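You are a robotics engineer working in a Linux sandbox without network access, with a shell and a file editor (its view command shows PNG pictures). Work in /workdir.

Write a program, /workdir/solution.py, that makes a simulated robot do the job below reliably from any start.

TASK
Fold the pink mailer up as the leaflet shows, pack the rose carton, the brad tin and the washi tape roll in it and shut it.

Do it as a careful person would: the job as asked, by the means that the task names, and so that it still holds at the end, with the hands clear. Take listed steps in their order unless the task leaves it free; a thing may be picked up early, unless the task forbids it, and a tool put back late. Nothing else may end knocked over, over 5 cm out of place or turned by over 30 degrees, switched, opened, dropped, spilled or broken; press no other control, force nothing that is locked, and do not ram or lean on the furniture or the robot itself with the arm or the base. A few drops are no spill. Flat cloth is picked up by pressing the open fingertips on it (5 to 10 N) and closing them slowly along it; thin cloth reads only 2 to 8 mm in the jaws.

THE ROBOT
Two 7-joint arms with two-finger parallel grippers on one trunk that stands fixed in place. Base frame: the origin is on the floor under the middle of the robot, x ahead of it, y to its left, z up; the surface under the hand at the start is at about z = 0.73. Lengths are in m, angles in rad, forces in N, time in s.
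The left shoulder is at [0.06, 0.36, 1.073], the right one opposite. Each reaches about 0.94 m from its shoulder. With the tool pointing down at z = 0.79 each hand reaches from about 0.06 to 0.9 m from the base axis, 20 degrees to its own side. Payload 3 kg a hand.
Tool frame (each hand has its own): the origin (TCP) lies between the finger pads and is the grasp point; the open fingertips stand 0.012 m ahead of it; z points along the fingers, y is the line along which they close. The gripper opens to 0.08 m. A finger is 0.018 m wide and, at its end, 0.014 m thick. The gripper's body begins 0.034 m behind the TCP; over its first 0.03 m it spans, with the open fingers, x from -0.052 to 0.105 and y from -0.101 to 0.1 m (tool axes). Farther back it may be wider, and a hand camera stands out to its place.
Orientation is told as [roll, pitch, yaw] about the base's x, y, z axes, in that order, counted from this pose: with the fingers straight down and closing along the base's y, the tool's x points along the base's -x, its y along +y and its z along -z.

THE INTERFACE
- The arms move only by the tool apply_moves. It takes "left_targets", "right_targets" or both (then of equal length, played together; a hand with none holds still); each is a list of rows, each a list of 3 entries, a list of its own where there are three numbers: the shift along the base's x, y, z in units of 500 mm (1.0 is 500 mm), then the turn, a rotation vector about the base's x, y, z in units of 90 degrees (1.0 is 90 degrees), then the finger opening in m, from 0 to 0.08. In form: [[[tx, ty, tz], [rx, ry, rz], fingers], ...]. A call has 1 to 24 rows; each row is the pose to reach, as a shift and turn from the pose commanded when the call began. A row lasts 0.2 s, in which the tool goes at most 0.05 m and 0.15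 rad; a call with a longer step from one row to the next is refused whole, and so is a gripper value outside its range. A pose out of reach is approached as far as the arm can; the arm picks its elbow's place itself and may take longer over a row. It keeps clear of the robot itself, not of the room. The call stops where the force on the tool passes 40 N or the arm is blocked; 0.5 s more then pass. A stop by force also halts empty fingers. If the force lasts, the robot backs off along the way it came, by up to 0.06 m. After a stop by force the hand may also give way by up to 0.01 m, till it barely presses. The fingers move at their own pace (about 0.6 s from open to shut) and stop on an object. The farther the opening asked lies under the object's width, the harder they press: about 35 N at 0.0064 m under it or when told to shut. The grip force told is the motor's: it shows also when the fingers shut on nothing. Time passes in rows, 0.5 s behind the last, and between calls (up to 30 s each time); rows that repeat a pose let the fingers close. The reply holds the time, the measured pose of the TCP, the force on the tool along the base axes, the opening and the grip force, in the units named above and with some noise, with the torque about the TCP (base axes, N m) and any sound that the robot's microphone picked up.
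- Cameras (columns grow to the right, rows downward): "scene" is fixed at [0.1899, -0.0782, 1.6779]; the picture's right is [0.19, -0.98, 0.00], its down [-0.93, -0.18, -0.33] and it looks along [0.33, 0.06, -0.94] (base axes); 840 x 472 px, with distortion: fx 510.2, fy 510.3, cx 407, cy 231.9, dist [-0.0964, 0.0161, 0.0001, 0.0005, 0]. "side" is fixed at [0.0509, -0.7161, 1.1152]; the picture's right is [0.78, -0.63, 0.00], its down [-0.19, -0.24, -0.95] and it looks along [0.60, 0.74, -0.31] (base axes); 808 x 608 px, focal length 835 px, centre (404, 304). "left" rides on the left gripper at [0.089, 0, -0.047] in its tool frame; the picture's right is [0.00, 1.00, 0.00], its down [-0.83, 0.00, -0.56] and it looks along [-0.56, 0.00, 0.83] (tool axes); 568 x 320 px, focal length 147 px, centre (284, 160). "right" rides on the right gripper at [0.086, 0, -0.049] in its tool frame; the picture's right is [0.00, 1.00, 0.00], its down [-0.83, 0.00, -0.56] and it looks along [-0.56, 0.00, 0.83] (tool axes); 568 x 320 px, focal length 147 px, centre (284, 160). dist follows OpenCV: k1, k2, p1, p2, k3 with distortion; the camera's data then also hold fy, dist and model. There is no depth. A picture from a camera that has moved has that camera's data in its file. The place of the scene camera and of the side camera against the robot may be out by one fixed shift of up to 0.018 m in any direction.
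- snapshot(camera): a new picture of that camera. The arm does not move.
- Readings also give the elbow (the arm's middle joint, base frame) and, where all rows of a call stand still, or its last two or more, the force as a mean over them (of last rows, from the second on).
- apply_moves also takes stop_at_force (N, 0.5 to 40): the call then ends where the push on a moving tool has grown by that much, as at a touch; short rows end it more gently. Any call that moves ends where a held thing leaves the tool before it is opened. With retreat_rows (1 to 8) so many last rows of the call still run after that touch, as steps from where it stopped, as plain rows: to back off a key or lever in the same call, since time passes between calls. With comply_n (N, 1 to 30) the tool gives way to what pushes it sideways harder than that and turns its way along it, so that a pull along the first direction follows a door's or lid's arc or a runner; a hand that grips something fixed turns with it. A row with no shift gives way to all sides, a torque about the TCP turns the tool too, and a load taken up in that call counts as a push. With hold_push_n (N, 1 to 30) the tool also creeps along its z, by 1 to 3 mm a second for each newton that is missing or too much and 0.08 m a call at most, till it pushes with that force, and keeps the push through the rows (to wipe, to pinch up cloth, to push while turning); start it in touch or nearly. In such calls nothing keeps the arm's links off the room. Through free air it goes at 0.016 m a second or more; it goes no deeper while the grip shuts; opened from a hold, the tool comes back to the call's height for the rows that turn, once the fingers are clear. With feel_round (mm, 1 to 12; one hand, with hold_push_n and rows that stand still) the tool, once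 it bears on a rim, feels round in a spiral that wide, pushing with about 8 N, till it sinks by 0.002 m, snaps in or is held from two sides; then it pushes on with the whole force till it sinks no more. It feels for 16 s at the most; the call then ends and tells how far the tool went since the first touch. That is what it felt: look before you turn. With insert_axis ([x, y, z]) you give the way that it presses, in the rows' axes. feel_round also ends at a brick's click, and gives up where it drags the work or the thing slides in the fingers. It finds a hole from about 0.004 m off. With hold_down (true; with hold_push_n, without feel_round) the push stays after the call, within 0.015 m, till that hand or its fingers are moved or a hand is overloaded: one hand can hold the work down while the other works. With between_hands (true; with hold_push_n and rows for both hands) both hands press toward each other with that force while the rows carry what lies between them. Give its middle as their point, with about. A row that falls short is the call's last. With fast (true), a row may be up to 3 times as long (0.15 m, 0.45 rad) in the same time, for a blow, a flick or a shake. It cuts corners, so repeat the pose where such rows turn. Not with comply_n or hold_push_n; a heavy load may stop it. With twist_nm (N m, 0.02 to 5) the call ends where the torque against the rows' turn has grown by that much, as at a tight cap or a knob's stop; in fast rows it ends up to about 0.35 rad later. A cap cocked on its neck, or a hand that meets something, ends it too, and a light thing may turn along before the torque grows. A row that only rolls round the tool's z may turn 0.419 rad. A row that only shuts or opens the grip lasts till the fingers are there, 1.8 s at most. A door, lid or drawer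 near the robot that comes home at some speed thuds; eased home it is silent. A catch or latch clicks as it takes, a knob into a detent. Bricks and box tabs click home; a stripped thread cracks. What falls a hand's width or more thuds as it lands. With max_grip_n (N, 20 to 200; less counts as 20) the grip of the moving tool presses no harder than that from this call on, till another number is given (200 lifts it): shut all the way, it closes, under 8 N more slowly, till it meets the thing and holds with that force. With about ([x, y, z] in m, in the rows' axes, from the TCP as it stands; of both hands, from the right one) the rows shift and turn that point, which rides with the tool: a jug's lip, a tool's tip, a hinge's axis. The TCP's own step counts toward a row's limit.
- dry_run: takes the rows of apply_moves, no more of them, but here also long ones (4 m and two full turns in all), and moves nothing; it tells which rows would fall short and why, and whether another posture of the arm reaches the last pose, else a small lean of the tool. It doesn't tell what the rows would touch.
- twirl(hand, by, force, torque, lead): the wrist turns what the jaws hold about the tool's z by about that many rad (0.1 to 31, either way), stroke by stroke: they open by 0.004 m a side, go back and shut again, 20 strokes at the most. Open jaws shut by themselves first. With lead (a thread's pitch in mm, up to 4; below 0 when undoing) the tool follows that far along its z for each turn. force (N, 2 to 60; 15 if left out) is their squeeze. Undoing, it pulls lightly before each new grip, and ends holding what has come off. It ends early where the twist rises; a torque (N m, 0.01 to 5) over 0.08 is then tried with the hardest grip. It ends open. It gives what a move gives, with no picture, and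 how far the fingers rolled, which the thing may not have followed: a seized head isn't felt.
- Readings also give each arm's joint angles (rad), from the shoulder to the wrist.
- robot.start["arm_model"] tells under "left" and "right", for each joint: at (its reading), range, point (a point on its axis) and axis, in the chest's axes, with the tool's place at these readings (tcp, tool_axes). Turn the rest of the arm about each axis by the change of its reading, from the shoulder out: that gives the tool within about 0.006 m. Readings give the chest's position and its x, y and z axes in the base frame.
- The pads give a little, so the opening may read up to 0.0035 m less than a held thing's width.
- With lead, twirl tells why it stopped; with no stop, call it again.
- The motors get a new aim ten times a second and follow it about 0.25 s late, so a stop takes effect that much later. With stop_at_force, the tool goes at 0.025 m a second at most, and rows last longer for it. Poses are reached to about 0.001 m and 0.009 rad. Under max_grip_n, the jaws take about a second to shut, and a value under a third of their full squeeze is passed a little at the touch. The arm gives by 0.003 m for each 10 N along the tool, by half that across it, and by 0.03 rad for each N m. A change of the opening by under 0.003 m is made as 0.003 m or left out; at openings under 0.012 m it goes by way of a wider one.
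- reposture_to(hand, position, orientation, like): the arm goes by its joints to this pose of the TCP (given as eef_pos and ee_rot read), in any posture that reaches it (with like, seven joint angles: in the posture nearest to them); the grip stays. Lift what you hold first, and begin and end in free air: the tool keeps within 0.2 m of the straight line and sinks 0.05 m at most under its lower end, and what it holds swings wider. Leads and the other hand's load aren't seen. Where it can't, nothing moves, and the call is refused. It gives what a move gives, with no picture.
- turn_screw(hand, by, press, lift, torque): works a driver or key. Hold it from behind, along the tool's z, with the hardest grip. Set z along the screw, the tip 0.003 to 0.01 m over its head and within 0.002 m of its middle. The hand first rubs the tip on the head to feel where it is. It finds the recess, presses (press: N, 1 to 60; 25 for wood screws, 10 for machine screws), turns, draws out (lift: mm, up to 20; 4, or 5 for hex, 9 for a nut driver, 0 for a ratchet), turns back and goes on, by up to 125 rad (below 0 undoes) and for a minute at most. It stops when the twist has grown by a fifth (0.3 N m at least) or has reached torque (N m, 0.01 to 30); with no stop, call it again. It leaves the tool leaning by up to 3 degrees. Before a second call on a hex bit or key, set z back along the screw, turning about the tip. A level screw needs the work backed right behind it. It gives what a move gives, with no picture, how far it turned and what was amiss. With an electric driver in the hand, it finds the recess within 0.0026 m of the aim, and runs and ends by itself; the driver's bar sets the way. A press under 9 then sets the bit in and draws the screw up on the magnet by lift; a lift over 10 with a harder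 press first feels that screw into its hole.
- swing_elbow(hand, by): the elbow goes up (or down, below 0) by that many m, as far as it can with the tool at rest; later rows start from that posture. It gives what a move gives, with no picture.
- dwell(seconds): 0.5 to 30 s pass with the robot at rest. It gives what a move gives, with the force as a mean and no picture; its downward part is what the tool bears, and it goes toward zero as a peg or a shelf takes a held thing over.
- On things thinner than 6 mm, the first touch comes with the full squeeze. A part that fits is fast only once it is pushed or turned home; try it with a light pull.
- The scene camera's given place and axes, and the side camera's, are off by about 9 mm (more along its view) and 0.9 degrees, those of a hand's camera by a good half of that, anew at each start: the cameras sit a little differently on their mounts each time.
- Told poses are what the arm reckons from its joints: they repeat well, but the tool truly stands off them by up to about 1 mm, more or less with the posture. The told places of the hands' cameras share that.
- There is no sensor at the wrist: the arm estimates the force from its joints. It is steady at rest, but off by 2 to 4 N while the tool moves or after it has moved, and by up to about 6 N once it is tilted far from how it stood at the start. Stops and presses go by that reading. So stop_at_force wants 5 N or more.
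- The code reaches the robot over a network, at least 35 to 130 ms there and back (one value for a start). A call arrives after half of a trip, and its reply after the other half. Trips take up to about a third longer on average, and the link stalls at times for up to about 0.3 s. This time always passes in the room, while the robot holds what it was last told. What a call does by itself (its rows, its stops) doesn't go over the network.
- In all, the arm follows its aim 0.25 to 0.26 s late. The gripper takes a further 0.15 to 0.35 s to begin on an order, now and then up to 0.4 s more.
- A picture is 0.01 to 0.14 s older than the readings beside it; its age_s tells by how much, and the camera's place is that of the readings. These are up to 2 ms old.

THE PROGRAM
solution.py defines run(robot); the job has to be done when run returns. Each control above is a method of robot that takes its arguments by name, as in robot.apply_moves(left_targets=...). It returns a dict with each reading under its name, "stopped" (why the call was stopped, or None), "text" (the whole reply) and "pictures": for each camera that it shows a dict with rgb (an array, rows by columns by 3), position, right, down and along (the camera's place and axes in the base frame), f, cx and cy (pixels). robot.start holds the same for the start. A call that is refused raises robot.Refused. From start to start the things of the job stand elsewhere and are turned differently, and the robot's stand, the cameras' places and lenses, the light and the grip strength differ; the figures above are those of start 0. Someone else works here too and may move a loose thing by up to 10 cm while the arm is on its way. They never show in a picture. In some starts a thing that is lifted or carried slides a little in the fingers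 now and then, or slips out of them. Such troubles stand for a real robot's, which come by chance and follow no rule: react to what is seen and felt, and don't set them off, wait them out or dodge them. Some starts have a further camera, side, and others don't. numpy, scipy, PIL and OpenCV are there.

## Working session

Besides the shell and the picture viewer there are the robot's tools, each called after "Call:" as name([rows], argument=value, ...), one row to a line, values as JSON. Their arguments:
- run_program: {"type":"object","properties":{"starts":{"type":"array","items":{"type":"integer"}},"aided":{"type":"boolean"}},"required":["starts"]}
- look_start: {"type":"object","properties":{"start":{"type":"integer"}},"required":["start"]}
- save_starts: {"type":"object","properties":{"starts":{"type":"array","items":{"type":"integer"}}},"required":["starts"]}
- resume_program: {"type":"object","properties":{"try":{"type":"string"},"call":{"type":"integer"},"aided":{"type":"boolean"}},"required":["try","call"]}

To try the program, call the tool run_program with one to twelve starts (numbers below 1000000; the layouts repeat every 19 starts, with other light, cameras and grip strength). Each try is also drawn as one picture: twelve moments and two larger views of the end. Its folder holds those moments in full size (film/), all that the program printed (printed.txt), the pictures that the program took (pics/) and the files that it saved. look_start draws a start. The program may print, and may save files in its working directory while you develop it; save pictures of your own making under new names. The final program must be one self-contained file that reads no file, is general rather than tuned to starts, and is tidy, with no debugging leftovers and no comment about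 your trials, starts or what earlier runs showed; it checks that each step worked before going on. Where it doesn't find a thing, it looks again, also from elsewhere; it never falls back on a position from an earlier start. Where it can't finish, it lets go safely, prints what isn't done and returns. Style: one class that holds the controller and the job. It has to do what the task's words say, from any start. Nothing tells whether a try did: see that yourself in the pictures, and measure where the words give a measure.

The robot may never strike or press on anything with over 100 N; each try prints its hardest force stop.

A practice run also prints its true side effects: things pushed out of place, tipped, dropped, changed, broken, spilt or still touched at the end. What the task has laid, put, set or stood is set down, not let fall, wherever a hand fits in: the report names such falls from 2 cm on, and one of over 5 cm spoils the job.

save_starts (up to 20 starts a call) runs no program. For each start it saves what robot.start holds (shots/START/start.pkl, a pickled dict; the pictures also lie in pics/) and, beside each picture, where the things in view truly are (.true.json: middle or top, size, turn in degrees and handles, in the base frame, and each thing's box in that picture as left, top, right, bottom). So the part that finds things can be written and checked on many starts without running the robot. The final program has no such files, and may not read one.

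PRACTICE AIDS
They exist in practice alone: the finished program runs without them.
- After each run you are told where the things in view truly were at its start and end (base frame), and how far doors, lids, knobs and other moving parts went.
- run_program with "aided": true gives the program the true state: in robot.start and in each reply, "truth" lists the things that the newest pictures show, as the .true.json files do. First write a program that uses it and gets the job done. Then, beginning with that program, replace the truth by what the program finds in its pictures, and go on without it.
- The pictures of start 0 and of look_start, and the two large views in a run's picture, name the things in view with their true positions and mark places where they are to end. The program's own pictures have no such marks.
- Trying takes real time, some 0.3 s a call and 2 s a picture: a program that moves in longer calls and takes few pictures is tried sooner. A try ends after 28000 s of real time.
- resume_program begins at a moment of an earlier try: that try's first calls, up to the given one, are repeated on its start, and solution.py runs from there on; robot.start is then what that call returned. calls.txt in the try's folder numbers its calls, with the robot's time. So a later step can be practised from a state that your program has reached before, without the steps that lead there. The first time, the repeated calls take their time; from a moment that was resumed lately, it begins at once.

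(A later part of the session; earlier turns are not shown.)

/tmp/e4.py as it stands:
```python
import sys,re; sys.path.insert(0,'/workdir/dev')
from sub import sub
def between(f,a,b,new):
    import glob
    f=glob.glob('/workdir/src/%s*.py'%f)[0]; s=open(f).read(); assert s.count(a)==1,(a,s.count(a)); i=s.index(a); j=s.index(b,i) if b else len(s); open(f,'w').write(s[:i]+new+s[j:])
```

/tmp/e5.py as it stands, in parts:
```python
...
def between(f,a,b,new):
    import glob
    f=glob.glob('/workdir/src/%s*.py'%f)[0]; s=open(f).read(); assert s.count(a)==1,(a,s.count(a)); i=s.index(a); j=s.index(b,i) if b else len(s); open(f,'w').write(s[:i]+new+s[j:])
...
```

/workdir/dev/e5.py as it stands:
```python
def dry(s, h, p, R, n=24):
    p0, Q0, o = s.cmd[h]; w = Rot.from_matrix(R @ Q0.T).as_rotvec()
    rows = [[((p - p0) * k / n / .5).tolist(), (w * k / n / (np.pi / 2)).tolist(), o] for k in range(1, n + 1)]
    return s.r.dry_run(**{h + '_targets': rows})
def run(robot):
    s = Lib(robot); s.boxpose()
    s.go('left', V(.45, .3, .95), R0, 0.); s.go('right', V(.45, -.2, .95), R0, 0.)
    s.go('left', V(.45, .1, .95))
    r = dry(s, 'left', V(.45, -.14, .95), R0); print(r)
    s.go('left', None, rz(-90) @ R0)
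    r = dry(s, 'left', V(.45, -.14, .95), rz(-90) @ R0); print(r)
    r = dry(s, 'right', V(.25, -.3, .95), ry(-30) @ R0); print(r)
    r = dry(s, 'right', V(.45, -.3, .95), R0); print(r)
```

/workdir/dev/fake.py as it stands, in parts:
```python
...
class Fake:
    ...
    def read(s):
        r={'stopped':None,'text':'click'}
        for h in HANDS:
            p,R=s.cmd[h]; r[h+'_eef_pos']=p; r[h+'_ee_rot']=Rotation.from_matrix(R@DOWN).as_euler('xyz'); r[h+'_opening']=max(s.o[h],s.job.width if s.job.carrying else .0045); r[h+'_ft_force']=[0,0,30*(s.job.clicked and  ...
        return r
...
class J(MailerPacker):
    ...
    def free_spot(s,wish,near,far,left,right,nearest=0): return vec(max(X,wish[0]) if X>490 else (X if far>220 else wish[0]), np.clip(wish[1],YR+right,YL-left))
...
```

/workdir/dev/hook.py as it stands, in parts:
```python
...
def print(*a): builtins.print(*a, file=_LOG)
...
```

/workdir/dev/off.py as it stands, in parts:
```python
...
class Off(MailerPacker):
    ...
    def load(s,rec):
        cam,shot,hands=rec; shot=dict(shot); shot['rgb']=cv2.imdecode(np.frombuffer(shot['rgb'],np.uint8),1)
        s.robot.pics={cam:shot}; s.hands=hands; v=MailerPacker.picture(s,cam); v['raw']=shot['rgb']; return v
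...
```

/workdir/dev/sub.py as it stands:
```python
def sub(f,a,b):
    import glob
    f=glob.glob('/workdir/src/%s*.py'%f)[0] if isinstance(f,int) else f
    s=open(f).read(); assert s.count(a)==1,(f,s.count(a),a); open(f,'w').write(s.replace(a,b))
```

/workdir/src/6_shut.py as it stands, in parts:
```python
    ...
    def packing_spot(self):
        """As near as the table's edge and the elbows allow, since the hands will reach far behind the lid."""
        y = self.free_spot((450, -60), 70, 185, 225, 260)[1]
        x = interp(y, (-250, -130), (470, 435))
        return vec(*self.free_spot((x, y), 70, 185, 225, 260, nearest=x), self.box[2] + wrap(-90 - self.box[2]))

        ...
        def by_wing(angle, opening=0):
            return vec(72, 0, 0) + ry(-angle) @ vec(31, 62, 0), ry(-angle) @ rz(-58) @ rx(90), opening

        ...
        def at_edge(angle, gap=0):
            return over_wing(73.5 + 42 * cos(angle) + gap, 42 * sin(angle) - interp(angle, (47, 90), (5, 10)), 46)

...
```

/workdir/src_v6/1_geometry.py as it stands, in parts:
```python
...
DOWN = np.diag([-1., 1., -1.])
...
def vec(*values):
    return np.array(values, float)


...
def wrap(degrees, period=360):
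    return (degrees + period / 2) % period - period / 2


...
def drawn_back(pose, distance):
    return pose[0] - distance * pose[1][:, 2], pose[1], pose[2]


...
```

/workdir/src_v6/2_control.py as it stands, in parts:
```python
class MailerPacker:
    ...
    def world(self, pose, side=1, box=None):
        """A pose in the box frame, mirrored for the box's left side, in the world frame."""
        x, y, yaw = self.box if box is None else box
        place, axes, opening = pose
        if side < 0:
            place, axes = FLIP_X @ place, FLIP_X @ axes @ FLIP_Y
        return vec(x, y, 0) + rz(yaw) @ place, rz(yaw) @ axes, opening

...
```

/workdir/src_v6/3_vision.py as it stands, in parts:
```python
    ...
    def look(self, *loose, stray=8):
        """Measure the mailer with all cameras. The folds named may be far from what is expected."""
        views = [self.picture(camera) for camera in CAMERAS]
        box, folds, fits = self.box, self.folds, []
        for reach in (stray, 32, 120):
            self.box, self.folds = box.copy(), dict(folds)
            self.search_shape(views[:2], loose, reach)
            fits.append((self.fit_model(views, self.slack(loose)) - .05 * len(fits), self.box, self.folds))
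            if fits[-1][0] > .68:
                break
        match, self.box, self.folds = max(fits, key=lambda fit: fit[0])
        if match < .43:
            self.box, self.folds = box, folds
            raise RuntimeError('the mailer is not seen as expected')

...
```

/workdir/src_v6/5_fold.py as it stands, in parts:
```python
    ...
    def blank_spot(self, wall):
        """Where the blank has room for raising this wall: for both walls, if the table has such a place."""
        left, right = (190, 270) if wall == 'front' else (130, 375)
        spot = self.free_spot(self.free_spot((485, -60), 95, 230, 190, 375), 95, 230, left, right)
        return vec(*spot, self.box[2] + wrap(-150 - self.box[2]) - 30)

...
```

```bash
cd /workdir; diff -r src_v6 src; cat dev/hook.py; cat dev/off.py; cat dev/rp.py
```

```text
diff -r src_v6/4_things.py src/4_things.py
50a51
>         boxed = np.linalg.norm(grid[..., :2] - self.box[:2], axis=2) < 80
52,53c53,55
<             yaw, score = max(scores[name], key=lambda pair: (pair[1] * free).max())
<             score = score * free
---
>             allowed = free * boxed if name in self.packed else free
>             yaw, score = max(scores[name], key=lambda pair: (pair[1] * allowed).max())
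>             score = score * allowed
diff -r src_v6/6_shut.py src/6_shut.py
10c10,13
<         return vec(*self.free_spot((480, -60), 70, 185, 225, 260, nearest=465), self.box[2] + wrap(-90 - self.box[2]))
---
>         """As near as the table's edge and the elbows allow, since the hands will reach far behind the lid."""
>         y = self.free_spot((450, -60), 70, 185, 225, 260)[1]
>         x = interp(y, (-250, -130), (470, 435))
>         return vec(*self.free_spot((x, y), 70, 185, 225, 260, nearest=x), self.box[2] + wrap(-90 - self.box[2]))
173c176
<             self.swing_to(SIDES[side], self.world(drawn_back(grip, 70), side), 25)
---
>             self.swing_to(SIDES[side], self.world(drawn_back(grip, 70), side), 55)
239c242
<             self.swing_to('right', self.world(shoving(lid, 8, 10, 170)))
---
>             self.swing_to('right', self.world(shifted(shoving(lid, 8, 10, 120), z=60)))
243c246
<             self.go('right', [shoving(lid, 8, 10), shoving(lid, 0, 8)], step=30)
---
>             self.go('right', [shoving(lid, 8, 10, 105), shoving(lid, 8, 10), shoving(lid, 0, 8)], step=30)


# ====================================================================== DEV HOOK (not in the final program)
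import pickle, time, base64, traceback, zlib
np.set_printoptions(precision=1, suppress=True, linewidth=220)
TN = {'front': 'front wall', 'back': 'back wall', 'lid': 'lid', 'tuck': 'tuck flap'}
for _h in HANDS:
    TN.update({f'{_h} front ear': f'{_h} front ear', f'{_h} back ear': f'{_h} back ear', f'{_h} wing': f'{_h} lid wing',
               f'{_h} outer': f'{_h} outer wall', f'{_h} top': f'{_h} wall top', f'{_h} inner': f'{_h} inner wall'})
import builtins
_LOG = open('log.txt', 'w', buffering=1)
def print(*a): builtins.print(*a, file=_LOG)
def short(n): return ''.join(w[0].upper() for w in n.split()[:-1]) + n.split()[-1][:3]
def pack_shot(shot):
    d = dict(shot); d['rgb'] = cv2.imencode('.png', shot['rgb'])[1].tobytes(); return d
class Proxy:
    def __init__(s, r): s.r, s.n, s.start, s.Refused, s.T, s.t, s.peak = r, 0, r.start, r.Refused, {}, 0, 0
    def __getattr__(s, name):
        def call(**k):
            s.n += 1
            rep = getattr(s.r, name)(**k)
            if name == 'snapshot':
                s.shot = rep['pictures'][k['camera']]; t = rep.get('truth') or []
                if isinstance(t, dict): t = [x for v in t.values() for x in (v.get('things', []) if isinstance(v, dict) else v if isinstance(v, list) else [])]
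                s.T.update({x['name']: x for x in t})
            else:
                s.t = rep.get('clock', s.t)
                where = ' '.join('%s:%d' % (f.name, f.lineno) for f in traceback.extract_stack()[-6:-1] if f.name not in ('move', 'go', 'work', 'run', 'call', 'lift'))
                if rep['stopped']: print('   #%d STOP %s [%s]' % (s.n, rep['stopped'][:150], where))
                if 'heard' in rep['text']: print('   #%d %s' % (s.n, rep['text'][rep['text'].index('heard'):][:50].split('\n')[0]))
                f = [np.linalg.norm(rep[h + '_ft_force']) for h in HANDS]
                if DEV.get('heights') and min(rep[h + '_eef_pos'][2] for h in HANDS) < .747: print('   #%d z' % s.n, [round(rep[h + '_eef_pos'][2] * 1000 - 742, 1) for h in HANDS], [np.round(rep[h + '_ft_force']).tolist() for h in HANDS])
                if DEV.get('trace') and any(t in where for t in DEV['trace'].split(',')): print('   #%d' % s.n, where.split()[-1], ' '.join('%s z%.1f o%.1f g%.0f %s' % (h[0], rep[h + '_eef_pos'][2] * 1000 - 730, rep[h + '_opening'] * 1000, rep[h + '_grasp_force'], np.round(rep[h + '_ft_force']).astype(int)) for h in HANDS))
                if DEV.get('joints') and any(t in where for t in DEV['joints'].split(',')): print('   #%d' % s.n, where.split()[-1], *[np.round(rep[h + '_joint angles'], 1) for h in HANDS])
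                for h in HANDS:
                    q = np.array(rep[h + '_joint angles']); lim = np.array(s.start['arm_model'][h]['range']) if 'arm_model' in s.start else None
                    m = np.minimum(q - lim[:, 0], lim[:, 1] - q) if lim is not None else [9]
                    if min(m) < .12: print('   #%d LIMIT %s j%d %.2f [%s]' % (s.n, h, np.argmin(m) + 1, min(m), where))
                if max(f) > 26 or 'hold_push_n' in k: print('   #%d force %s [%s]' % (s.n, np.round(f), where))
            return rep
        return call
class Dev(MailerPacker):
    def __init__(s, robot):
        p = Proxy(robot)
        if DEV.get('state'):
            eye = (robot.start.get('pictures') or {}).get('scene'); extra = 0
            if eye is None: eye = robot.snapshot(camera='scene')['pictures']['scene']; extra = 1
            st = pickle.loads(zlib.decompress(base64.b64decode(min(DEV['state'], key=lambda k: np.linalg.norm(np.subtract(k[0], eye['position'])))[1]))); p.n = st.pop('call') + extra; s.skip = st.pop('what')
            if st['obstacles'] is not None:
                b, c, _ = st['obstacles']; st['obstacles'] = b, c + np.dstack([*np.meshgrid(5. * np.arange(b.shape[1]), 5. * np.arange(b.shape[0])), np.zeros(b.shape)])
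            s.__dict__.update(st); s.robot = p; s.pattern, s.rim = s.sample_pattern()
        else: super().__init__(p); s.skip = None
        s.shots = []
    def picture(s, camera):
        v = super().picture(camera); s.shots.append((camera, pack_shot(s.robot.shot), v['hands'])); v['shot'] = s.shots[-1]; return v
    def truth(s, extra=('scene',)):
        if not DEV.get('aided'): return None
        for c in extra: s.robot.snapshot(camera=c)
        T = s.robot.T; b = T.get('pink mailer')
        box = None if b is None else vec(b['centre'][0] * 1000, b['centre'][1] * 1000, s.box[2] + wrap(b['yaw'] - s.box[2]) if s.box is not None else b['yaw'])
        return dict(box=box, tilt=b and b['tilt'], folds={k: T['pink mailer ' + n]['now'] for k, n in TN.items() if 'pink mailer ' + n in T},
                    things={n: vec(T[n]['centre'][0] * 1000, T[n]['centre'][1] * 1000, T[n]['yaw'], T[n]['centre'][2] * 1000 - 730, T[n]['tilt']) for n in THINGS if n in T})
    def dump(s, kind, **d): pickle.dump(dict(d, mounts=s.mounts, call=s.robot.n), open('%s_%04d.pkl' % (kind, s.robot.n), 'wb'))
    def peek(s, tag, *cams):
        s.robot.T = {}; t = s.truth(cams or ('scene', 'left', 'right'))
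        if t: print('   peek', tag, '#%d' % s.robot.n, t['box'] - s.box, t['tilt'], ' '.join('%s %.*f' % (short(k), 1 if DEV.get('fine') else 0, v) for k, v in t['folds'].items() if abs(v) > 2 and re.search(DEV.get('only', ''), short(k))), s.force('left').round(), s.force('right').round(),
                    *(['%s z%.1f o%.1f g%.0f' % (h[0], s.measured(h)[0][2], s.measured(h)[2], s.reading[h + '_grasp_force']) for h in HANDS] if DEV.get('fine') else []))
    def look(s, *loose, **k):
        s.robot.T = {}; s.shots = []; before = s.box.copy(), dict(s.folds); err = None; t0 = time.process_time()
        try: super().look(*loose, **k)
        except RuntimeError as e: err = e
        dt = time.process_time() - t0; t = s.truth(()); caller = traceback.extract_stack()[-2].name
        s.dump('look', shots=s.shots, before=before, after=(s.box.copy(), dict(s.folds)), loose=loose, kw=k, truth=t, caller=caller, locked=set(s.locked))
        line = '  #%d t=%.0f %s %.1fs q=%.2f %s' % (s.robot.n, s.robot.t, caller, dt, s.quality, 'FAILED' if err else '')
        if t and t['box'] is not None:
            d = s.box - t['box']; bad = {n: s.folds[n] - v for n, v in t['folds'].items() if abs(s.folds[n] - v) > 4}
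            print(line, t['box'], 'tilt %d' % t['tilt'] if t['tilt'] else '', 'moved', t['box'] - before[0], 'err', d, '|', ' '.join('%s %.0f' % (short(n), t['folds'][n]) for n in (loose if len(loose) < 9 else t['folds']) if n in t['folds']), '|', ' '.join('%s %.0f%+.0f' % (short(n), t['folds'][n], e) for n, e in bad.items()))
            if DEV.get('override') and (err or np.abs(d).max() > 3 or any(abs(e) > 7 for e in bad.values())):
                print('     OVERRIDE'); err = None; s.folds.update(t['folds'])
                if np.abs(d).max() > 2: s.box = t['box']
        else: print(line, s.box, 'moved', s.box - before[0], ' '.join('%s %.0f' % (short(n), s.folds[n]) for n in loose))
        if err: raise err
    def go(s, *a, **k):
        super().go(*a, **k); f = traceback.extract_stack()[-2]
        if f.name in DEV.get('peek', '').split(','): s.peek('%s:%d' % (f.name, f.lineno))
    def fit_model(s, *a, **k): s.quality = super().fit_model(*a, **k); return s.quality
    def find_blank(s):
        if s.skip: return
        s.quality = 0; t0 = time.process_time()
        try: super().find_blank()
        finally:
            t = s.truth(); s.dump('find', shots=s.shots, box=s.box, truth=t)
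            print('found', s.box, 'q=%.2f' % s.quality, '%.0fs' % (time.process_time() - t0), t and t['box'], {k: v.round(1).tolist() for k, v in s.mounts.items()}, s.board)
    def spot_things(s, middle, size):
        old = dict(s.things); s.shots = []; super().spot_things(middle, size); s.robot.T = {}; t = s.truth(('left', 'scene'))
        f = {n: v for n, v in s.things.items() if old.get(n) is not v}
        s.dump('spot', shots=s.shots, middle=middle, size=size, found=f, truth=t, box=s.box)
        near = {n: v for n, v in (t['things'] if t else {}).items() if np.abs(v[:2] - middle[:2]).max() < size / 2 - 20}
        def err(n, v):
            e = v - t['things'][n][:4] + vec(0, 0, 0, THINGS[n][2] / 2); e[2] = wrap(e[2], 180) * ('carton' in n); return e.round(1).tolist()
        print('  #%d spot %d' % (s.robot.n, size), ' '.join('%s %s%s' % (n.split()[-1], 'err%s' % err(n, v) if t and n in t['things'] else v.round().tolist(), ' in%s' % s.in_box(v).round() if s.inside(v) else '') for n, v in f.items()), *(['MISSING', [n for n in near if n not in f]] if set(near) - set(f) else []))
    def next_step(s):
        step = super().next_step()
        if not step: return
        what = step[0]; st = {k: v for k, v in s.__dict__.items() if k not in ('robot', 'pattern', 'rim', 'shots', 'skip')}
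        st['reading'] = {k: v for k, v in st['reading'].items() if k not in ('pictures', 'truth')}
        pickle.dump(dict(st, call=s.robot.n, what=what), open('state_%04d_%s.pkl' % (s.robot.n, what.replace(' ', '_')), 'wb'))
        if DEV.get('until') == what: raise SystemExit
        print('== #%d t=%.0f %s' % (s.robot.n, s.robot.t, what)); return step
    def recover(s):
        s.peek('trouble')
        if DEV.get('norecover'): raise SystemExit
        super().recover()
def run(robot):
    try: Dev(robot).run()
    except SystemExit: print('dev end')
    except Exception: print(traceback.format_exc())
    builtins.print(open('log.txt').read().split('\n')[-2][:150])
"""offline helpers: load the program's code, replay saved pictures"""
import sys, glob, pickle, json, time, numpy as np
SRC=''.join(open(f).read() for f in sorted(glob.glob('/workdir/src/[1-7]*.py')))
exec(compile(SRC,'SOL','exec'))
np.set_printoptions(precision=1,suppress=True,linewidth=220)
ST=pickle.load(open('/workdir/shots/0/start.pkl','rb'))
class Stub:
    class Refused(Exception): pass
    def __init__(s,start=ST): s.start=start
    def snapshot(s,camera): return {'pictures':{camera:s.pics[camera]}}
class Off(MailerPacker):
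    def __init__(s,start=ST): super().__init__(Stub(start)); s.hands=None
    def measured(s,h): return s.hands[h] if getattr(s,'hands',None) else super().measured(h)
    def load(s,rec):
        cam,shot,hands=rec; shot=dict(shot); shot['rgb']=cv2.imdecode(np.frombuffer(shot['rgb'],np.uint8),1)
        s.robot.pics={cam:shot}; s.hands=hands; v=MailerPacker.picture(s,cam); v['raw']=shot['rgb']; return v
def draw(j,view,scale=2,box=None,folds=None,reach=3):
    im=cv2.resize(np.clip(view.get('raw',view['rgb']),0,255).astype(np.uint8)[...,::-1],None,fx=scale,fy=scale,interpolation=cv2.INTER_CUBIC)
    m=cv2.resize(view['open'],None,fx=scale,fy=scale)<.5; im[m]=(im[m]*.6+[60,30,0]).astype(np.uint8)
    P=j.placed_panels(j.box if box is None else box,j.folds if folds is None else folds); rim=j.match_rim(view,P,reach)
    if rim:
        for p,f,ok,w in zip(rim['pixel'],rim['found'],rim['matched'],rim['weight']):
            good=ok and np.linalg.norm(p-f)<1.2
            cv2.circle(im,tuple((((p+.5)*scale-.5)*4).astype(int)),4,(0,160,0) if good else (0,0,255) if not ok else (255,0,0),-1,cv2.LINE_AA,2)
    return im
"""python3 dev/rp.py RUNGLOB [all] -> redo find_blank's fit and every look() of these runs with the present code"""
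exec(open('/workdir/dev/scene.py').read().split('E=collections')[0])
from multiprocessing import Pool
def short(n): return ''.join(w[0].upper() for w in n.split()[:-1]) + n.split()[-1][:3]
class R(Off):
    def picture(s,c): return s.views[c]
    def fit_model(s,*a,**k): s.q=super().fit_model(*a,**k); return s.q
def one(D):
    out=[]; E=[]; g=glob.glob(D+'/find_*.pkl')
    if not g: return out,E
    d=pickle.load(open(g[0],'rb')); j=R(); V=[j.load(r) for r in d['shots']]; j.box=j.match_blank(V[:3]); t=d['truth']
    if j.box is None: return [D[14:]+' NO BLANK'],E
    line='%s gains %s match %s'%(D[14:],[np.log(v).astype(float)[[0,2]].round(2).tolist() for v in j.gains.values()],j.box)
    if len(V)<9 or d['box'] is None: return [line],E
    if len(V)>9: j.box=j.match_blank(V[-9:-6]); V=V[-9:]
    j.search_shape(V[3:],(),16); q=j.fit_model(V,{},CAMERAS,(12,8,8,5,3,2,2)); j.map_table(V)
    e=j.box-t['box'] if t and t['box'] is not None else np.zeros(3); e[2]=wrap(e[2]); out.append(line+' q %.2f %s board %s'%(q,e,j.board))
    for f in sorted(glob.glob(D+'/look_*.pkl')):
        d=pickle.load(open(f,'rb')); t=d['truth']; j.views={r[0]:j.load(r) for r in d['shots']}
        if 'scene' not in j.views:
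            try: j.views['scene']=j.load(('scene',scene_shot(D,d['call']),d['shots'][0][2]))
            except Exception: continue
        j.box,j.folds=d['before'][0].copy(),dict(d['before'][1]); j.locked=d.get('locked') or {s for s,n in SIDES.items() if abs(j.folds[n+' inner']-90)<4 and abs(j.folds[n+' outer']-90)<4}
        try: j.look(*d['loose'],**d['kw']); ok=''
        except RuntimeError: ok='FAILED'
        if t and t['box'] is not None:
            e=j.box-t['box']; bad={n:j.folds[n]-v for n,v in t['folds'].items() if abs(j.folds[n]-v)>7 and n in d['loose']}
            if np.abs(e).max()<8: E.append(np.r_[e,j.q])
            if 'all' in sys.argv or ok or np.abs(e).max()>2.5 or bad: out.append('   %s %-13s q %.2f %s %s %s'%(f[-8:-4],d['caller'],j.q,ok,e,' '.join('%s %.0f%+.0f'%(short(n),t['folds'][n],x) for n,x in bad.items())))
        elif 'all' in sys.argv or ok: out.append('   %s %-13s q %.2f %s %s %s'%(f[-8:-4],d['caller'],j.q,ok,j.box,' '.join('%s %.0f'%(short(n),j.folds[n]) for n in d['loose'])))
    return out,E
if __name__=='__main__':
    with Pool(os.cpu_count()) as p: res=p.map(one,sorted(glob.glob('/workdir/runs/'+sys.argv[1])))
    for o,_ in res: print('\n'.join(o))
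    E=np.array([e for _,x in res for e in x])
    if len(E): print('n',len(E),'rms',np.sqrt((E**2).mean(0)).round(2).tolist(),'mean',E.mean(0).round(2).tolist())
```

```bash
cd /workdir; tail -40 runs/071_start109/log.txt | cut -c1-330; ls runs/071_start109; ls runs/071_start109/pics | tail -20
```

```text
  #492 t=669 set_down 0.2s q=0.85  [ 435. -111.  -90.]  moved [-0.8 -2.1  0.2] err [ 2.7  2.7 -0.6] |  | 
  #502 spot 200 carton err[0.7, 0.5, 1.0, 0.5] in[-38.  18.] tin err[0.9, 1.1, 0.0, 0.0] in[23. 25.] roll err[0.0, 0.0, 0.0, 0.0] in[  6. -16.]
  #505 t=682 pack 0.2s q=0.77  [ 435. -111.  -90.]  moved [-2.7 -2.7  0.6] err [ 1.3  2.7 -0.3] |  | 
== #505 t=682 fold the flaps
   #510 crease_tuck:1372 [-0.7  1.2  1.2  2.3  0.2  0.2 -1.5] [-1.8  0.7  1.8  2.7 -0.7  0.8 -0.9]
   #511 swing_to:341 [-0.7  1.2  1.2  2.3  0.2  0.2 -1.5] [-0.8  0.7  1.4  2.  -0.6  1.3 -0.7]
   #512 swing_to:352 [-0.7  1.2  1.2  2.3  0.2  0.2 -1.5] [-0.8  0.7  1.4  2.  -0.6  1.3 -0.7]
   #513 crease_tuck:1374 [-0.7  1.2  1.2  2.3  0.2  0.2 -1.5] [-0.8  0.8  1.3  2.1 -0.7  1.2 -0.7]
   #514 pinch:823 [-0.7  1.2  1.2  2.3  0.2  0.2 -1.5] [-0.8  0.8  1.3  2.1 -0.7  1.2 -0.7]
   #515 together:1362 [-0.7  1.2  1.1  2.2  0.2  0.4 -1.4] [-0.8  0.4  1.3  2.4 -1.   0.6 -0.3]
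   #516 crease_tuck:1380 [-0.7  1.2  1.1  2.2  0.2  0.4 -1.4] [-1.5  0.5  1.7  2.6 -1.   0.7 -0.5]
   #522 flatten_wing:1385 [-0.6  1.2  1.1  2.1  0.2  0.5 -1.3] [-0.5  0.4  1.   2.7  0.6 -0.3 -0.5]
   #523 flatten_wing:1385 [-0.6  1.2  1.1  2.1  0.2  0.5 -1.3] [-1.3  1.2  1.1  2.2  0.   0.9 -1.4]
   #524 flatten_wing:1391 [-0.6  1.2  1.1  2.1  0.2  0.5 -1.3] [-1.2  1.2  1.1  2.3  0.   0.8 -1.3]
   #525 flatten_wing:1393 [-0.6  1.2  1.1  2.1  0.2  0.5 -1.3] [-1.2  1.2  1.1  2.3  0.1  0.7 -1.3]
   #526 flatten_wing:1385 [ 1.   0.4 -0.1  2.3  0.9 -0.1 -0.3] [-1.2  1.3  1.1  2.3  0.1  0.7 -1.3]
   #527 STOP stopped in row 9 (right hand): the held thing left the tool; the commanded pose is now the measured one [flatten_wing:1385]
   #527 flatten_wing:1385 [ 0.1  0.5  0.5  2.2  1.6  0.3 -1.6] [-1.2  1.3  1.1  2.3  0.1  0.7 -1.3]
   #528 flatten_wing:1385 [-0.1  0.7  0.5  2.1  1.3  1.  -2. ] [-1.2  1.3  1.1  2.3  0.1  0.7 -1.3]
   #529 flatten_wing:1391 [-0.1  0.7  0.5  2.1  1.3  1.  -1.9] [-1.2  1.3  1.1  2.3  0.1  0.7 -1.3]
   #530 STOP stopped in row 9 (left hand): the force on the tool passed its limit at 43 N (the readings are from after the stop); the commanded pose is now the mea [flatten_wing:1393]
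   #530 flatten_wing:1393 [-0.   0.7  0.5  2.   1.3  0.9 -1.9] [-1.2  1.3  1.1  2.3  0.1  0.7 -1.3]
While trying to fold the flaps: stopped in row 9 (left hand): the force on the tool passed its limit at 43 N (the readings are from after the stop); the commanded pose is now the measured one
   peek trouble #533 [-11.3  -2.7  11.3] 0 bac 90.6 lid -41.2 tuc 37.9 LBear 89.4 Lwin 3.8 Ltop 90.1 RBear 89.4 Rwin 27.7 Rout 89.5 Rtop 89.5 Rinn 89.8 [-5. -1.  6.] [1. 0. 0.] l z115.0 o9.7 g3 r z102.6 o8.2 g36
  #545 t=760 recover 0.4s q=0.72  [ 419. -117.  -73.]  moved [-17.3  -8.7  17.3] err [-1.1  2.9 -0.7] | lid -36 tuc 34 Lwin 4 Rwin 25 | 
== #549 t=764 fold the flaps
   #559 flatten_wing:1385 [-0.8  1.2  1.2  2.4  0.8  0.1 -1.7] [-0.9  0.5  1.1  2.7 -0.1 -0.  -0.5]
   #560 flatten_wing:1385 [-0.8  1.2  1.2  2.4  0.8  0.1 -1.7] [-1.1  1.4  1.1  2.  -0.2  1.2 -1.3]
   #561 flatten_wing:1391 [-0.8  1.2  1.2  2.4  0.8  0.1 -1.7] [-1.1  1.4  1.2  2.1 -0.2  1.1 -1.3]
   #562 flatten_wing:1393 [-0.7  1.2  1.2  2.4  0.8  0.1 -1.7] [-1.   1.4  1.2  2.1 -0.2  1.  -1.3]
   #563 flatten_wing:1385 [ 0.5  0.5  0.5  2.1  1.8 -0.5 -0.9] [-1.   1.4  1.2  2.1 -0.2  1.  -1.3]
   #563 LIMIT left j6 0.06 [flatten_wing:1385]
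   #564 flatten_wing:1385 [-1.   1.6  1.   2.5 -0.8  0.  -0.6] [-1.   1.4  1.2  2.1 -0.2  1.  -1.3]
   #565 flatten_wing:1391 [-0.8  1.5  1.   2.4 -0.7 -0.1 -0.5] [-1.   1.4  1.2  2.1 -0.2  1.  -1.3]
   #566 flatten_wing:1393 [-0.7  1.5  1.1  2.3 -0.7 -0.1 -0.5] [-1.1  1.4  1.2  2.1 -0.2  1.  -1.3]
  #575 t=819 fold_flaps 0.4s q=0.69  [ 414. -125.  -75.]  moved [ -3.9 -10.9  -1.3] err [-1.5  2.5  0.3] | tuc 34 Lwin 34 Rwin 100 | tuc 34-6 Lwin 34+63
== #575 t=819 shut the lid
  #582 t=830 tuck_in 0.2s q=0.76  [ 414. -125.  -75.]  moved [ 1.5 -2.5 -0.3] err [-1.9  2.2  0.4] |  | Lwin 34+63
  #611 t=876 shut_lid 1.5s q=0.65  [ 411. -130.  -83.]  moved [-1.1 -7.2 -8.4] err [-1.8  2.9  0.1] |  | Lwin -26+124 Ltop 95-5 Linn 84+6
The mailer is folded, packed and shut.
calls.txt
film
film.png
find_0018.pkl
log.txt
look_0026.pkl
look_0038.pkl
look_0046.pkl
look_0058.pkl
look_0065.pkl
look_0096.pkl
look_0101.pkl
look_0134.pkl
look_0143.pkl
look_0162.pkl
look_0182.pkl
look_0187.pkl
look_0195.pkl
look_0209.pkl
look_0218.pkl
look_0226.pkl
look_0240.pkl
look_0246.pkl
look_0262.pkl
look_0271.pkl
look_0279.pkl
look_0295.pkl
look_0300.pkl
look_0311.pkl
look_0347.pkl
look_0352.pkl
look_0360.pkl
look_0389.pkl
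look_0394.pkl
look_0409.pkl
look_0433.pkl
look_0449.pkl
look_0464.pkl
look_0477.pkl
look_0492.pkl
look_0505.pkl
look_0545.pkl
look_0575.pkl
look_0582.pkl
look_0611.pkl
pics
printed.txt
solution.py
spot_0418.pkl
spot_0424.pkl
spot_0446.pkl
spot_0455.pkl
spot_0474.pkl
spot_0483.pkl
spot_0502.pkl
state_0018_turn_the_blank.pkl
state_0038_turn_the_blank.pkl
state_0058_raise_the_front_wall.pkl
state_0096_raise_the_back_wall.pkl
state_0138_raise_the_back_wall.pkl
state_0182_fold_the_right_ears_in.pkl
state_0209_fold_the_left_ears_in.pkl
state_0240_raise_the_left_wall.pkl
state_0262_raise_the_right_wall.pkl
state_0295_roll_the_right_wall_in.pkl
state_0347_roll_the_left_wall_in.pkl
state_0389_set_the_box_out.pkl
state_0413_pack_the_rose_carton.pkl
state_0449_pack_the_brad_tin.pkl
state_0477_pack_the_washi_tape_roll.pkl
state_0505_fold_the_flaps.pkl
state_0549_fold_the_flaps.pkl
state_0575_shut_the_lid.pkl
579_scene.json
579_scene.png
608_left.json
608_left.png
609_right.json
609_right.png
610_scene.json
610_scene.png
615_left.json
615_left.png
616_right.json
616_right.png
617_scene.json
617_scene.png
645_left.json
645_left.png
646_right.json
646_right.png
647_scene.json
647_scene.png
```

```bash
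cd /workdir; cat /tmp/e4.py > /tmp/e5.py; cat >> /tmp/e5.py <<'EOF'
between(6,'        """As near as the table\'s edge','    def set_out','''        """Well forward on the table, since the hands will reach far behind the lid."""
        return vec(*self.free_spot((465, -60), 70, 185, 225, 260, nearest=465), self.box[2] + wrap(-90 - self.box[2]))

''')
sub(6,"self.world(drawn_back(grip, 70), side), 55)","self.world(drawn_back(grip, 70), side), 25)")
sub(6,"+ [drawn_back(by_wing(36, 25), 36), at_edge(35, 22)], step=20)","+ [drawn_back(by_wing(36, 25), 36), at_edge(35, 22)], step=20, turn_step=4.6)")
sub(3,"cost = 4 * crowding + np.hypot(2 * offset[..., 0], offset[..., 1])","cost = 4 * crowding + np.hypot(2 * offset[..., 0], offset[..., 1]) + 30 * np.maximum(offset[..., 0], 0)")
sub(5,"(vec(-130, -60, 190), DOWN, 30)]","(vec(-130, -30, 190), DOWN, 30)]")
EOF
python3 /tmp/e5.py; cat /tmp/spots.py; cat dev/scene.py | head -40
```

```text
exec(open('/workdir/dev/off.py').read())
seen={}
for f in sorted(glob.glob('/workdir/runs/06[5-9]*/state_*turn_the_blank.pkl')+glob.glob('/workdir/runs/06[5-9]*/state_0018*.pkl')):
    n=int(f.split('start')[-1].split('/')[0]); seen[n%19]=f
for k in sorted(seen):
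    st=pickle.load(open(seen[k],'rb')); j=Off(); j.__dict__.update({a:st[a] for a in ('obstacles','box','board')})
    T=json.load(open(glob.glob(f'/workdir/shots/{k}/pics/*scene.true.json')[0])); T=T['things'] if isinstance(T,dict) else T
    fr,bk=j.blank_spot('front'),j.blank_spot('back'); j.box=vec(*bk[:2],-90); p=j.packing_spot(); j.box=p
    th=[np.array(t['centre'][:2])*1000 for t in T if t['name'] in THINGS]
    blocked,table=j.obstacles
    for place in th: blocked[np.all(np.abs(table[..., :2] - place[:2] + (45, 0)) < (75, 25), 2)] = 1
    print(k,fr[:2],bk[:2],'pack',p[:2],j.packing_spot()[:2],[j.in_box(t).round().tolist() for t in th])
"""does the scene camera help in look()?"""
exec(open('/workdir/dev/off.py').read())
import os, collections
from PIL import Image
def scene_shot(d,call):
    snaps=[int(l.split()[0]) for l in open(d+'/calls.txt') if 'snapshot' in l]
    pics=[p for p in sorted(glob.glob(d+'/pics/*.png')) if not os.path.basename(p).startswith('000_')]
    p=pics[snaps.index(call)]; assert 'scene' in p,p
    s=json.load(open(p[:-3]+'json')); s['rgb']=cv2.imencode('.png',np.array(Image.open(p).convert('RGB')))[1].tobytes(); return s
E=collections.defaultdict(list)
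if __name__=='__main__':
  for f in sorted(f for a in sys.argv[1:] for f in glob.glob('/workdir/runs/'+a)):
    d=pickle.load(open(f,'rb')); t=d['truth']
    if not t or t['box'] is None or t['tilt']>1 or np.abs(d['after'][0]-t['box']).max()>6: continue
    j=Off(); j.mounts=d["mounts"]; V=[j.load(r) for r in d["shots"]]
    try: S=j.load(("scene",scene_shot(os.path.dirname(f),d["call"]),d["shots"][0][2]))
    except Exception as e: continue
    row=[]
    for views in (V,V+[S],[S]):
        j.box,j.folds=d['after'][0].copy(),dict(d['after'][1]); j.fit_model(views,j.slack(d['loose']),(),(3,2,2)); row.append(j.box-t['box'])
    holder=min(HANDS,key=lambda h:d['shots'][0][2][h][0][2]) if min(d['shots'][0][2][h][0][2] for h in HANDS)<170 else '-'
    E[d['caller'],holder].append(np.concatenate(row))
  for k,v in sorted(E.items()):
    v=np.array(v); print('%-14s %-5s n=%3d'%(*k,len(v)),'mean',v.mean(0).reshape(3,3).round(1).tolist(),'rms',np.sqrt((v**2).mean(0)).reshape(3,3).round(1).tolist())
```

```bash
cd /workdir; sed -i 's#runs/06\[5-9\]\*/state_\*turn_the_blank.pkl#runs/07[01]*/state_*turn_the_blank.pkl#; s#runs/06\[5-9\]\*/state_0018#runs/06[5-9]*/state_0018#' /tmp/spots.py; python3 - <<'EOF'
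exec(open('/workdir/dev/off.py').read())
rows=[]
for D in sorted(glob.glob('/workdir/runs/06[6-9]_*')+glob.glob('/workdir/runs/07[01]_*')):
    g=sorted(glob.glob(D+'/state_*.pkl'))
    if not g: continue
    n=int(D.split('start')[-1]); st=pickle.load(open(g[0],'rb')); j=Off(); j.__dict__.update({a:st[a] for a in ('obstacles','box','board')})
    if len(j.obstacles)!=2: continue
    fr,bk=j.blank_spot('front'),j.blank_spot('back'); j.box=vec(*bk[:2],-90)
    pr=[j.free_spot((495,-60),75,110,l,r,nearest=490) for l,r in ((215,290),(290,215),(285,215),(200,345))]
    p=j.packing_spot()
    rows.append((n%19,n,fr[:2],bk[:2],*pr,p[:2]))
for r in sorted(rows,key=lambda r:r[:2]): print(*r)
EOF
```

```text
0 19 [ 485. -180.] [ 485. -180.] [ 495. -205.] [ 495. -280.] [ 495. -275.] [ 495. -190.] [ 465. -215.]
0 38 [ 485. -180.] [ 485. -180.] [ 495. -205.] [ 495. -280.] [ 495. -275.] [ 495. -190.] [ 465. -215.]
1 20 [ 515. -115.] [ 515. -115.] [495. -60.] [495. -95.] [495. -90.] [495. -60.] [490. -95.]
1 39 [ 515. -140.] [ 515. -140.] [500. -60.] [500. -90.] [500. -85.] [500. -60.] [495. -90.]
1 58 [ 520. -120.] [ 520. -120.] [495. -60.] [495. -95.] [495. -90.] [495. -60.] [490. -95.]
1 115 [ 520. -115.] [ 520. -115.] [500. -60.] [500. -95.] [500. -90.] [500. -60.] [ 495. -100.]
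2 21 [455. -60.] [455. -60.] [495. -60.] [ 495. -105.] [ 495. -100.] [495. -60.] [465. -60.]
2 21 [455. -60.] [455. -60.] [495. -60.] [ 495. -100.] [495. -95.] [495. -60.] [465. -60.]
2 40 [460. -60.] [460. -60.] [495. -60.] [ 495. -100.] [495. -95.] [495. -60.] [465. -60.]
2 116 [455. -60.] [455. -60.] [495. -60.] [ 495. -105.] [ 495. -100.] [495. -60.] [465. -60.]
3 22 [ 485. -170.] [ 485. -170.] [ 490. -185.] [ 490. -260.] [ 490. -255.] [ 490. -170.] [ 465. -205.]
3 117 [ 485. -170.] [ 485. -170.] [ 490. -195.] [ 490. -270.] [ 490. -265.] [ 490. -180.] [ 465. -205.]
4 23 [ 515. -215.] [ 515. -215.] [ 495. -210.] [500. -60.] [500. -60.] [ 495. -195.] [ 485. -235.]
4 42 [ 515. -210.] [ 515. -210.] [ 495. -210.] [500. -60.] [ 495. -280.] [ 495. -195.] [ 480. -230.]
5 24 [485. -60.] [485. -60.] [495. -60.] [ 495. -130.] [ 495. -125.] [495. -60.] [465. -65.]
5 100 [485. -60.] [485. -60.] [495. -60.] [ 495. -130.] [ 495. -125.] [495. -60.] [465. -65.]
6 25 [485. -80.] [485. -80.] [ 495. -105.] [ 495. -180.] [ 495. -175.] [495. -90.] [ 465. -115.]
6 101 [485. -85.] [485. -85.] [ 495. -110.] [ 495. -185.] [ 495. -180.] [495. -95.] [ 465. -120.]
7 26 [ 485. -130.] [ 485. -130.] [495. -60.] [ 490. -135.] [ 490. -130.] [495. -60.] [ 465. -115.]
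7 45 [ 485. -130.] [ 485. -130.] [495. -65.] [ 490. -130.] [ 490. -125.] [495. -60.] [ 465. -110.]
7 64 [ 485. -125.] [ 485. -125.] [495. -60.] [ 490. -130.] [ 490. -125.] [495. -60.] [ 465. -120.]
7 102 [ 485. -125.] [ 485. -125.] [495. -60.] [ 490. -135.] [ 490. -130.] [495. -60.] [ 465. -120.]
8 27 [ 485. -130.] [ 485. -130.] [ 495. -155.] [ 495. -230.] [ 495. -225.] [ 495. -140.] [ 465. -165.]
8 27 [ 485. -130.] [ 485. -130.] [ 495. -155.] [ 495. -230.] [ 495. -225.] [ 495. -140.] [ 465. -165.]
8 46 [ 485. -130.] [ 485. -130.] [ 495. -155.] [ 495. -230.] [ 495. -225.] [ 495. -140.] [ 465. -165.]
8 103 [ 485. -135.] [ 485. -135.] [ 495. -160.] [ 495. -235.] [ 495. -230.] [ 495. -145.] [ 465. -170.]
9 28 [ 485. -215.] [ 485. -215.] [ 495. -240.] [ 495. -315.] [ 495. -310.] [ 495. -225.] [ 465. -250.]
9 28 [ 485. -215.] [ 485. -215.] [ 495. -240.] [ 495. -315.] [ 495. -310.] [ 495. -225.] [ 465. -250.]
9 47 [ 485. -215.] [ 485. -215.] [ 495. -240.] [ 495. -315.] [ 495. -310.] [ 495. -225.] [ 465. -250.]
10 29 [450. -45.] [450. -45.] [495. -60.] [ 495. -130.] [ 495. -125.] [495. -60.] [465. -65.]
10 105 [445. -40.] [445. -40.] [495. -60.] [ 495. -130.] [ 495. -125.] [495. -60.] [465. -65.]
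11 30 [ 485. -180.] [ 485. -140.] [ 495. -205.] [ 495. -280.] [ 495. -275.] [ 495. -170.] [ 465. -215.]
11 49 [ 485. -180.] [ 485. -140.] [ 495. -205.] [ 495. -280.] [ 495. -275.] [ 495. -175.] [ 465. -215.]
12 50 [485. -70.] [485. -70.] [495. -95.] [ 495. -170.] [ 495. -165.] [495. -80.] [ 465. -105.]
13 32 [475. -40.] [475. -40.] [495. -60.] [ 495. -110.] [ 495. -105.] [495. -60.] [465. -60.]
13 32 [480. -40.] [480. -40.] [495. -60.] [ 495. -110.] [ 495. -105.] [495. -60.] [465. -60.]
13 108 [480. -40.] [480. -40.] [495. -60.] [ 495. -115.] [ 495. -110.] [495. -60.] [465. -60.]
14 33 [485. -75.] [485. -75.] [ 495. -100.] [ 495. -175.] [ 495. -170.] [495. -85.] [ 465. -110.]
14 109 [485. -75.] [485. -75.] [ 495. -100.] [ 495. -175.] [ 495. -170.] [495. -85.] [ 465. -110.]
15 34 [ 485. -210.] [ 485. -210.] [ 490. -185.] [ 490. -260.] [ 490. -255.] [ 490. -170.] [ 465. -245.]
15 34 [ 485. -210.] [ 485. -210.] [ 490. -185.] [ 490. -260.] [ 490. -255.] [ 490. -170.] [ 465. -245.]
15 53 [ 485. -220.] [ 485. -220.] [ 490. -190.] [ 490. -265.] [ 490. -260.] [ 490. -175.] [ 465. -255.]
16 35 [485. -60.] [485. -60.] [495. -60.] [495. -60.] [495. -60.] [495. -60.] [465. -60.]
16 54 [485. -60.] [485. -60.] [495. -60.] [495. -65.] [495. -60.] [495. -60.] [465. -60.]
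16 111 [485. -60.] [485. -60.] [495. -60.] [495. -65.] [495. -60.] [495. -60.] [465. -60.]
17 36 [485. -70.] [485. -40.] [495. -95.] [ 495. -170.] [ 495. -165.] [495. -70.] [ 465. -105.]
17 55 [485. -80.] [485. -40.] [ 495. -105.] [ 495. -180.] [ 495. -175.] [495. -75.] [ 465. -115.]
17 112 [485. -75.] [485. -40.] [ 495. -100.] [ 495. -175.] [ 495. -170.] [495. -75.] [ 465. -110.]
18 37 [ 485. -155.] [ 485. -155.] [ 490. -155.] [ 490. -230.] [ 490. -225.] [ 490. -140.] [ 465. -190.]
18 37 [ 485. -155.] [ 485. -155.] [ 490. -155.] [ 490. -230.] [ 490. -225.] [ 490. -140.] [ 465. -190.]
18 56 [ 485. -150.] [ 485. -150.] [ 490. -155.] [ 490. -230.] [ 490. -225.] [ 490. -140.] [ 465. -185.]
```

```bash
cd /workdir; nproc; time python3 dev/rp.py '07[01]_*' > /tmp/rp_a.txt; sed -i 's/self.search_shape(views\[:2\], loose, reach)/self.search_shape(views, loose, reach)/' src/3_vision.py; time python3 dev/rp.py '07[01]_*' > /tmp/rp_b.txt; grep -c . /tmp/rp_a.txt /tmp/rp_b.txt; tail -1 /tmp/rp_a.txt; tail -1 /tmp/rp_b.txt; echo; grep -E '[0-9][+-][0-9]|FAILED' /tmp/rp_a.txt | grep -v gains | cut -c1-150 | head -60; echo; grep -E '[0-9][+-][0-9]|FAILED' /tmp/rp_b.txt | grep -v gains | cut -c1-150 | head -60
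```

```text
2
/tmp/rp_a.txt:63
/tmp/rp_b.txt:64
n 894 rms [0.93, 1.0, 0.4, 0.81] mean [0.31, -0.08, -0.01, 0.81]
n 894 rms [0.93, 1.0, 0.4, 0.81] mean [0.31, -0.08, -0.01, 0.81]

   0257 raise_side    q 0.69  [ 2.9  2.7 -0.4] Lout 41+9
   0203 fold_ears     q 0.75  [-0.8 -0.9  0.4] RFear 87+7
   0283 raise_side    q 0.77  [ 0.4  0.4 -0.6] Ltop 1+7
   0346 recover       q 0.88  [-1.  -0.2 -0.9] RFear 86+9 RBear 84+11 Rtop 42+9 Rinn 6-10
   0292 raise_side    q 0.77  [-1.9 -0.7  1.1] Rtop 1-7
   0347 recover       q 0.82  [ 0.3 -2.5  0.9] LBear 89-8 Ltop 78-32 Linn 102-67
   0575 fold_flaps    q 0.69  [-1.5  2.5  0.3] Lwin 34+63
   0189 raise_back    q 0.81  [ 1.5 -0.4 -0.1] lid -40-8
   0168 measure       q 0.60  [-0.3 -0.8 -0.1] bac 5+14
   0302 raise_side    q 0.86  [ 0.1  0.2 -0.5] Rtop 1-9
   0528 fold_flaps    q 0.79  [ 1.1 -1.1 -0.2] Lwin 73+10
   0627 fold_flaps    q 0.75  [ 1.  -1.   0.2] Lwin 86+20

   0257 raise_side    q 0.69  [ 2.9  2.7 -0.4] Lout 41+9
   0203 fold_ears     q 0.75  [-0.8 -0.9  0.4] RFear 87+7
   0283 raise_side    q 0.77  [ 0.4  0.4 -0.6] Ltop 1+7
   0346 recover       q 0.87  [-0.9 -0.2 -0.9] RFear 86+9 Rtop 42+9 Rinn 6-10
   0292 raise_side    q 0.77  [-1.9 -0.7  1.1] Rtop 1-7
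   0347 recover       q 0.82  [ 0.3 -2.5  0.9] LBear 89-8 Ltop 78-32 Linn 102-66
   0189 raise_back    q 0.81  [ 1.5 -0.4 -0.1] lid -40-8
   0138 measure       q 0.38 FAILED [-1.1 -0.4  0.2] 
   0190 recover       q 0.71  [ 0.2 -3.  -0.2] lid 19+22
   0257 recover       q 0.77  [-0.1 -2.7  0. ] bac 29+37 lid 19-49
   0325 recover       q 0.76  [-0.  -2.3  0.1] bac 29+38 lid 19-50
   0168 measure       q 0.61  [-0.3 -0.8 -0.1] bac 5+14
   0528 fold_flaps    q 0.78  [ 1.1 -1.2 -0.2] Lwin 73+8
   0627 fold_flaps    q 0.75  [ 1.  -1.   0.2] Lwin 86+20
real	2m47.707s
user	5m18.488s
sys	0m2.141s

real	3m21.893s
user	6m22.288s
sys	0m2.087s
```

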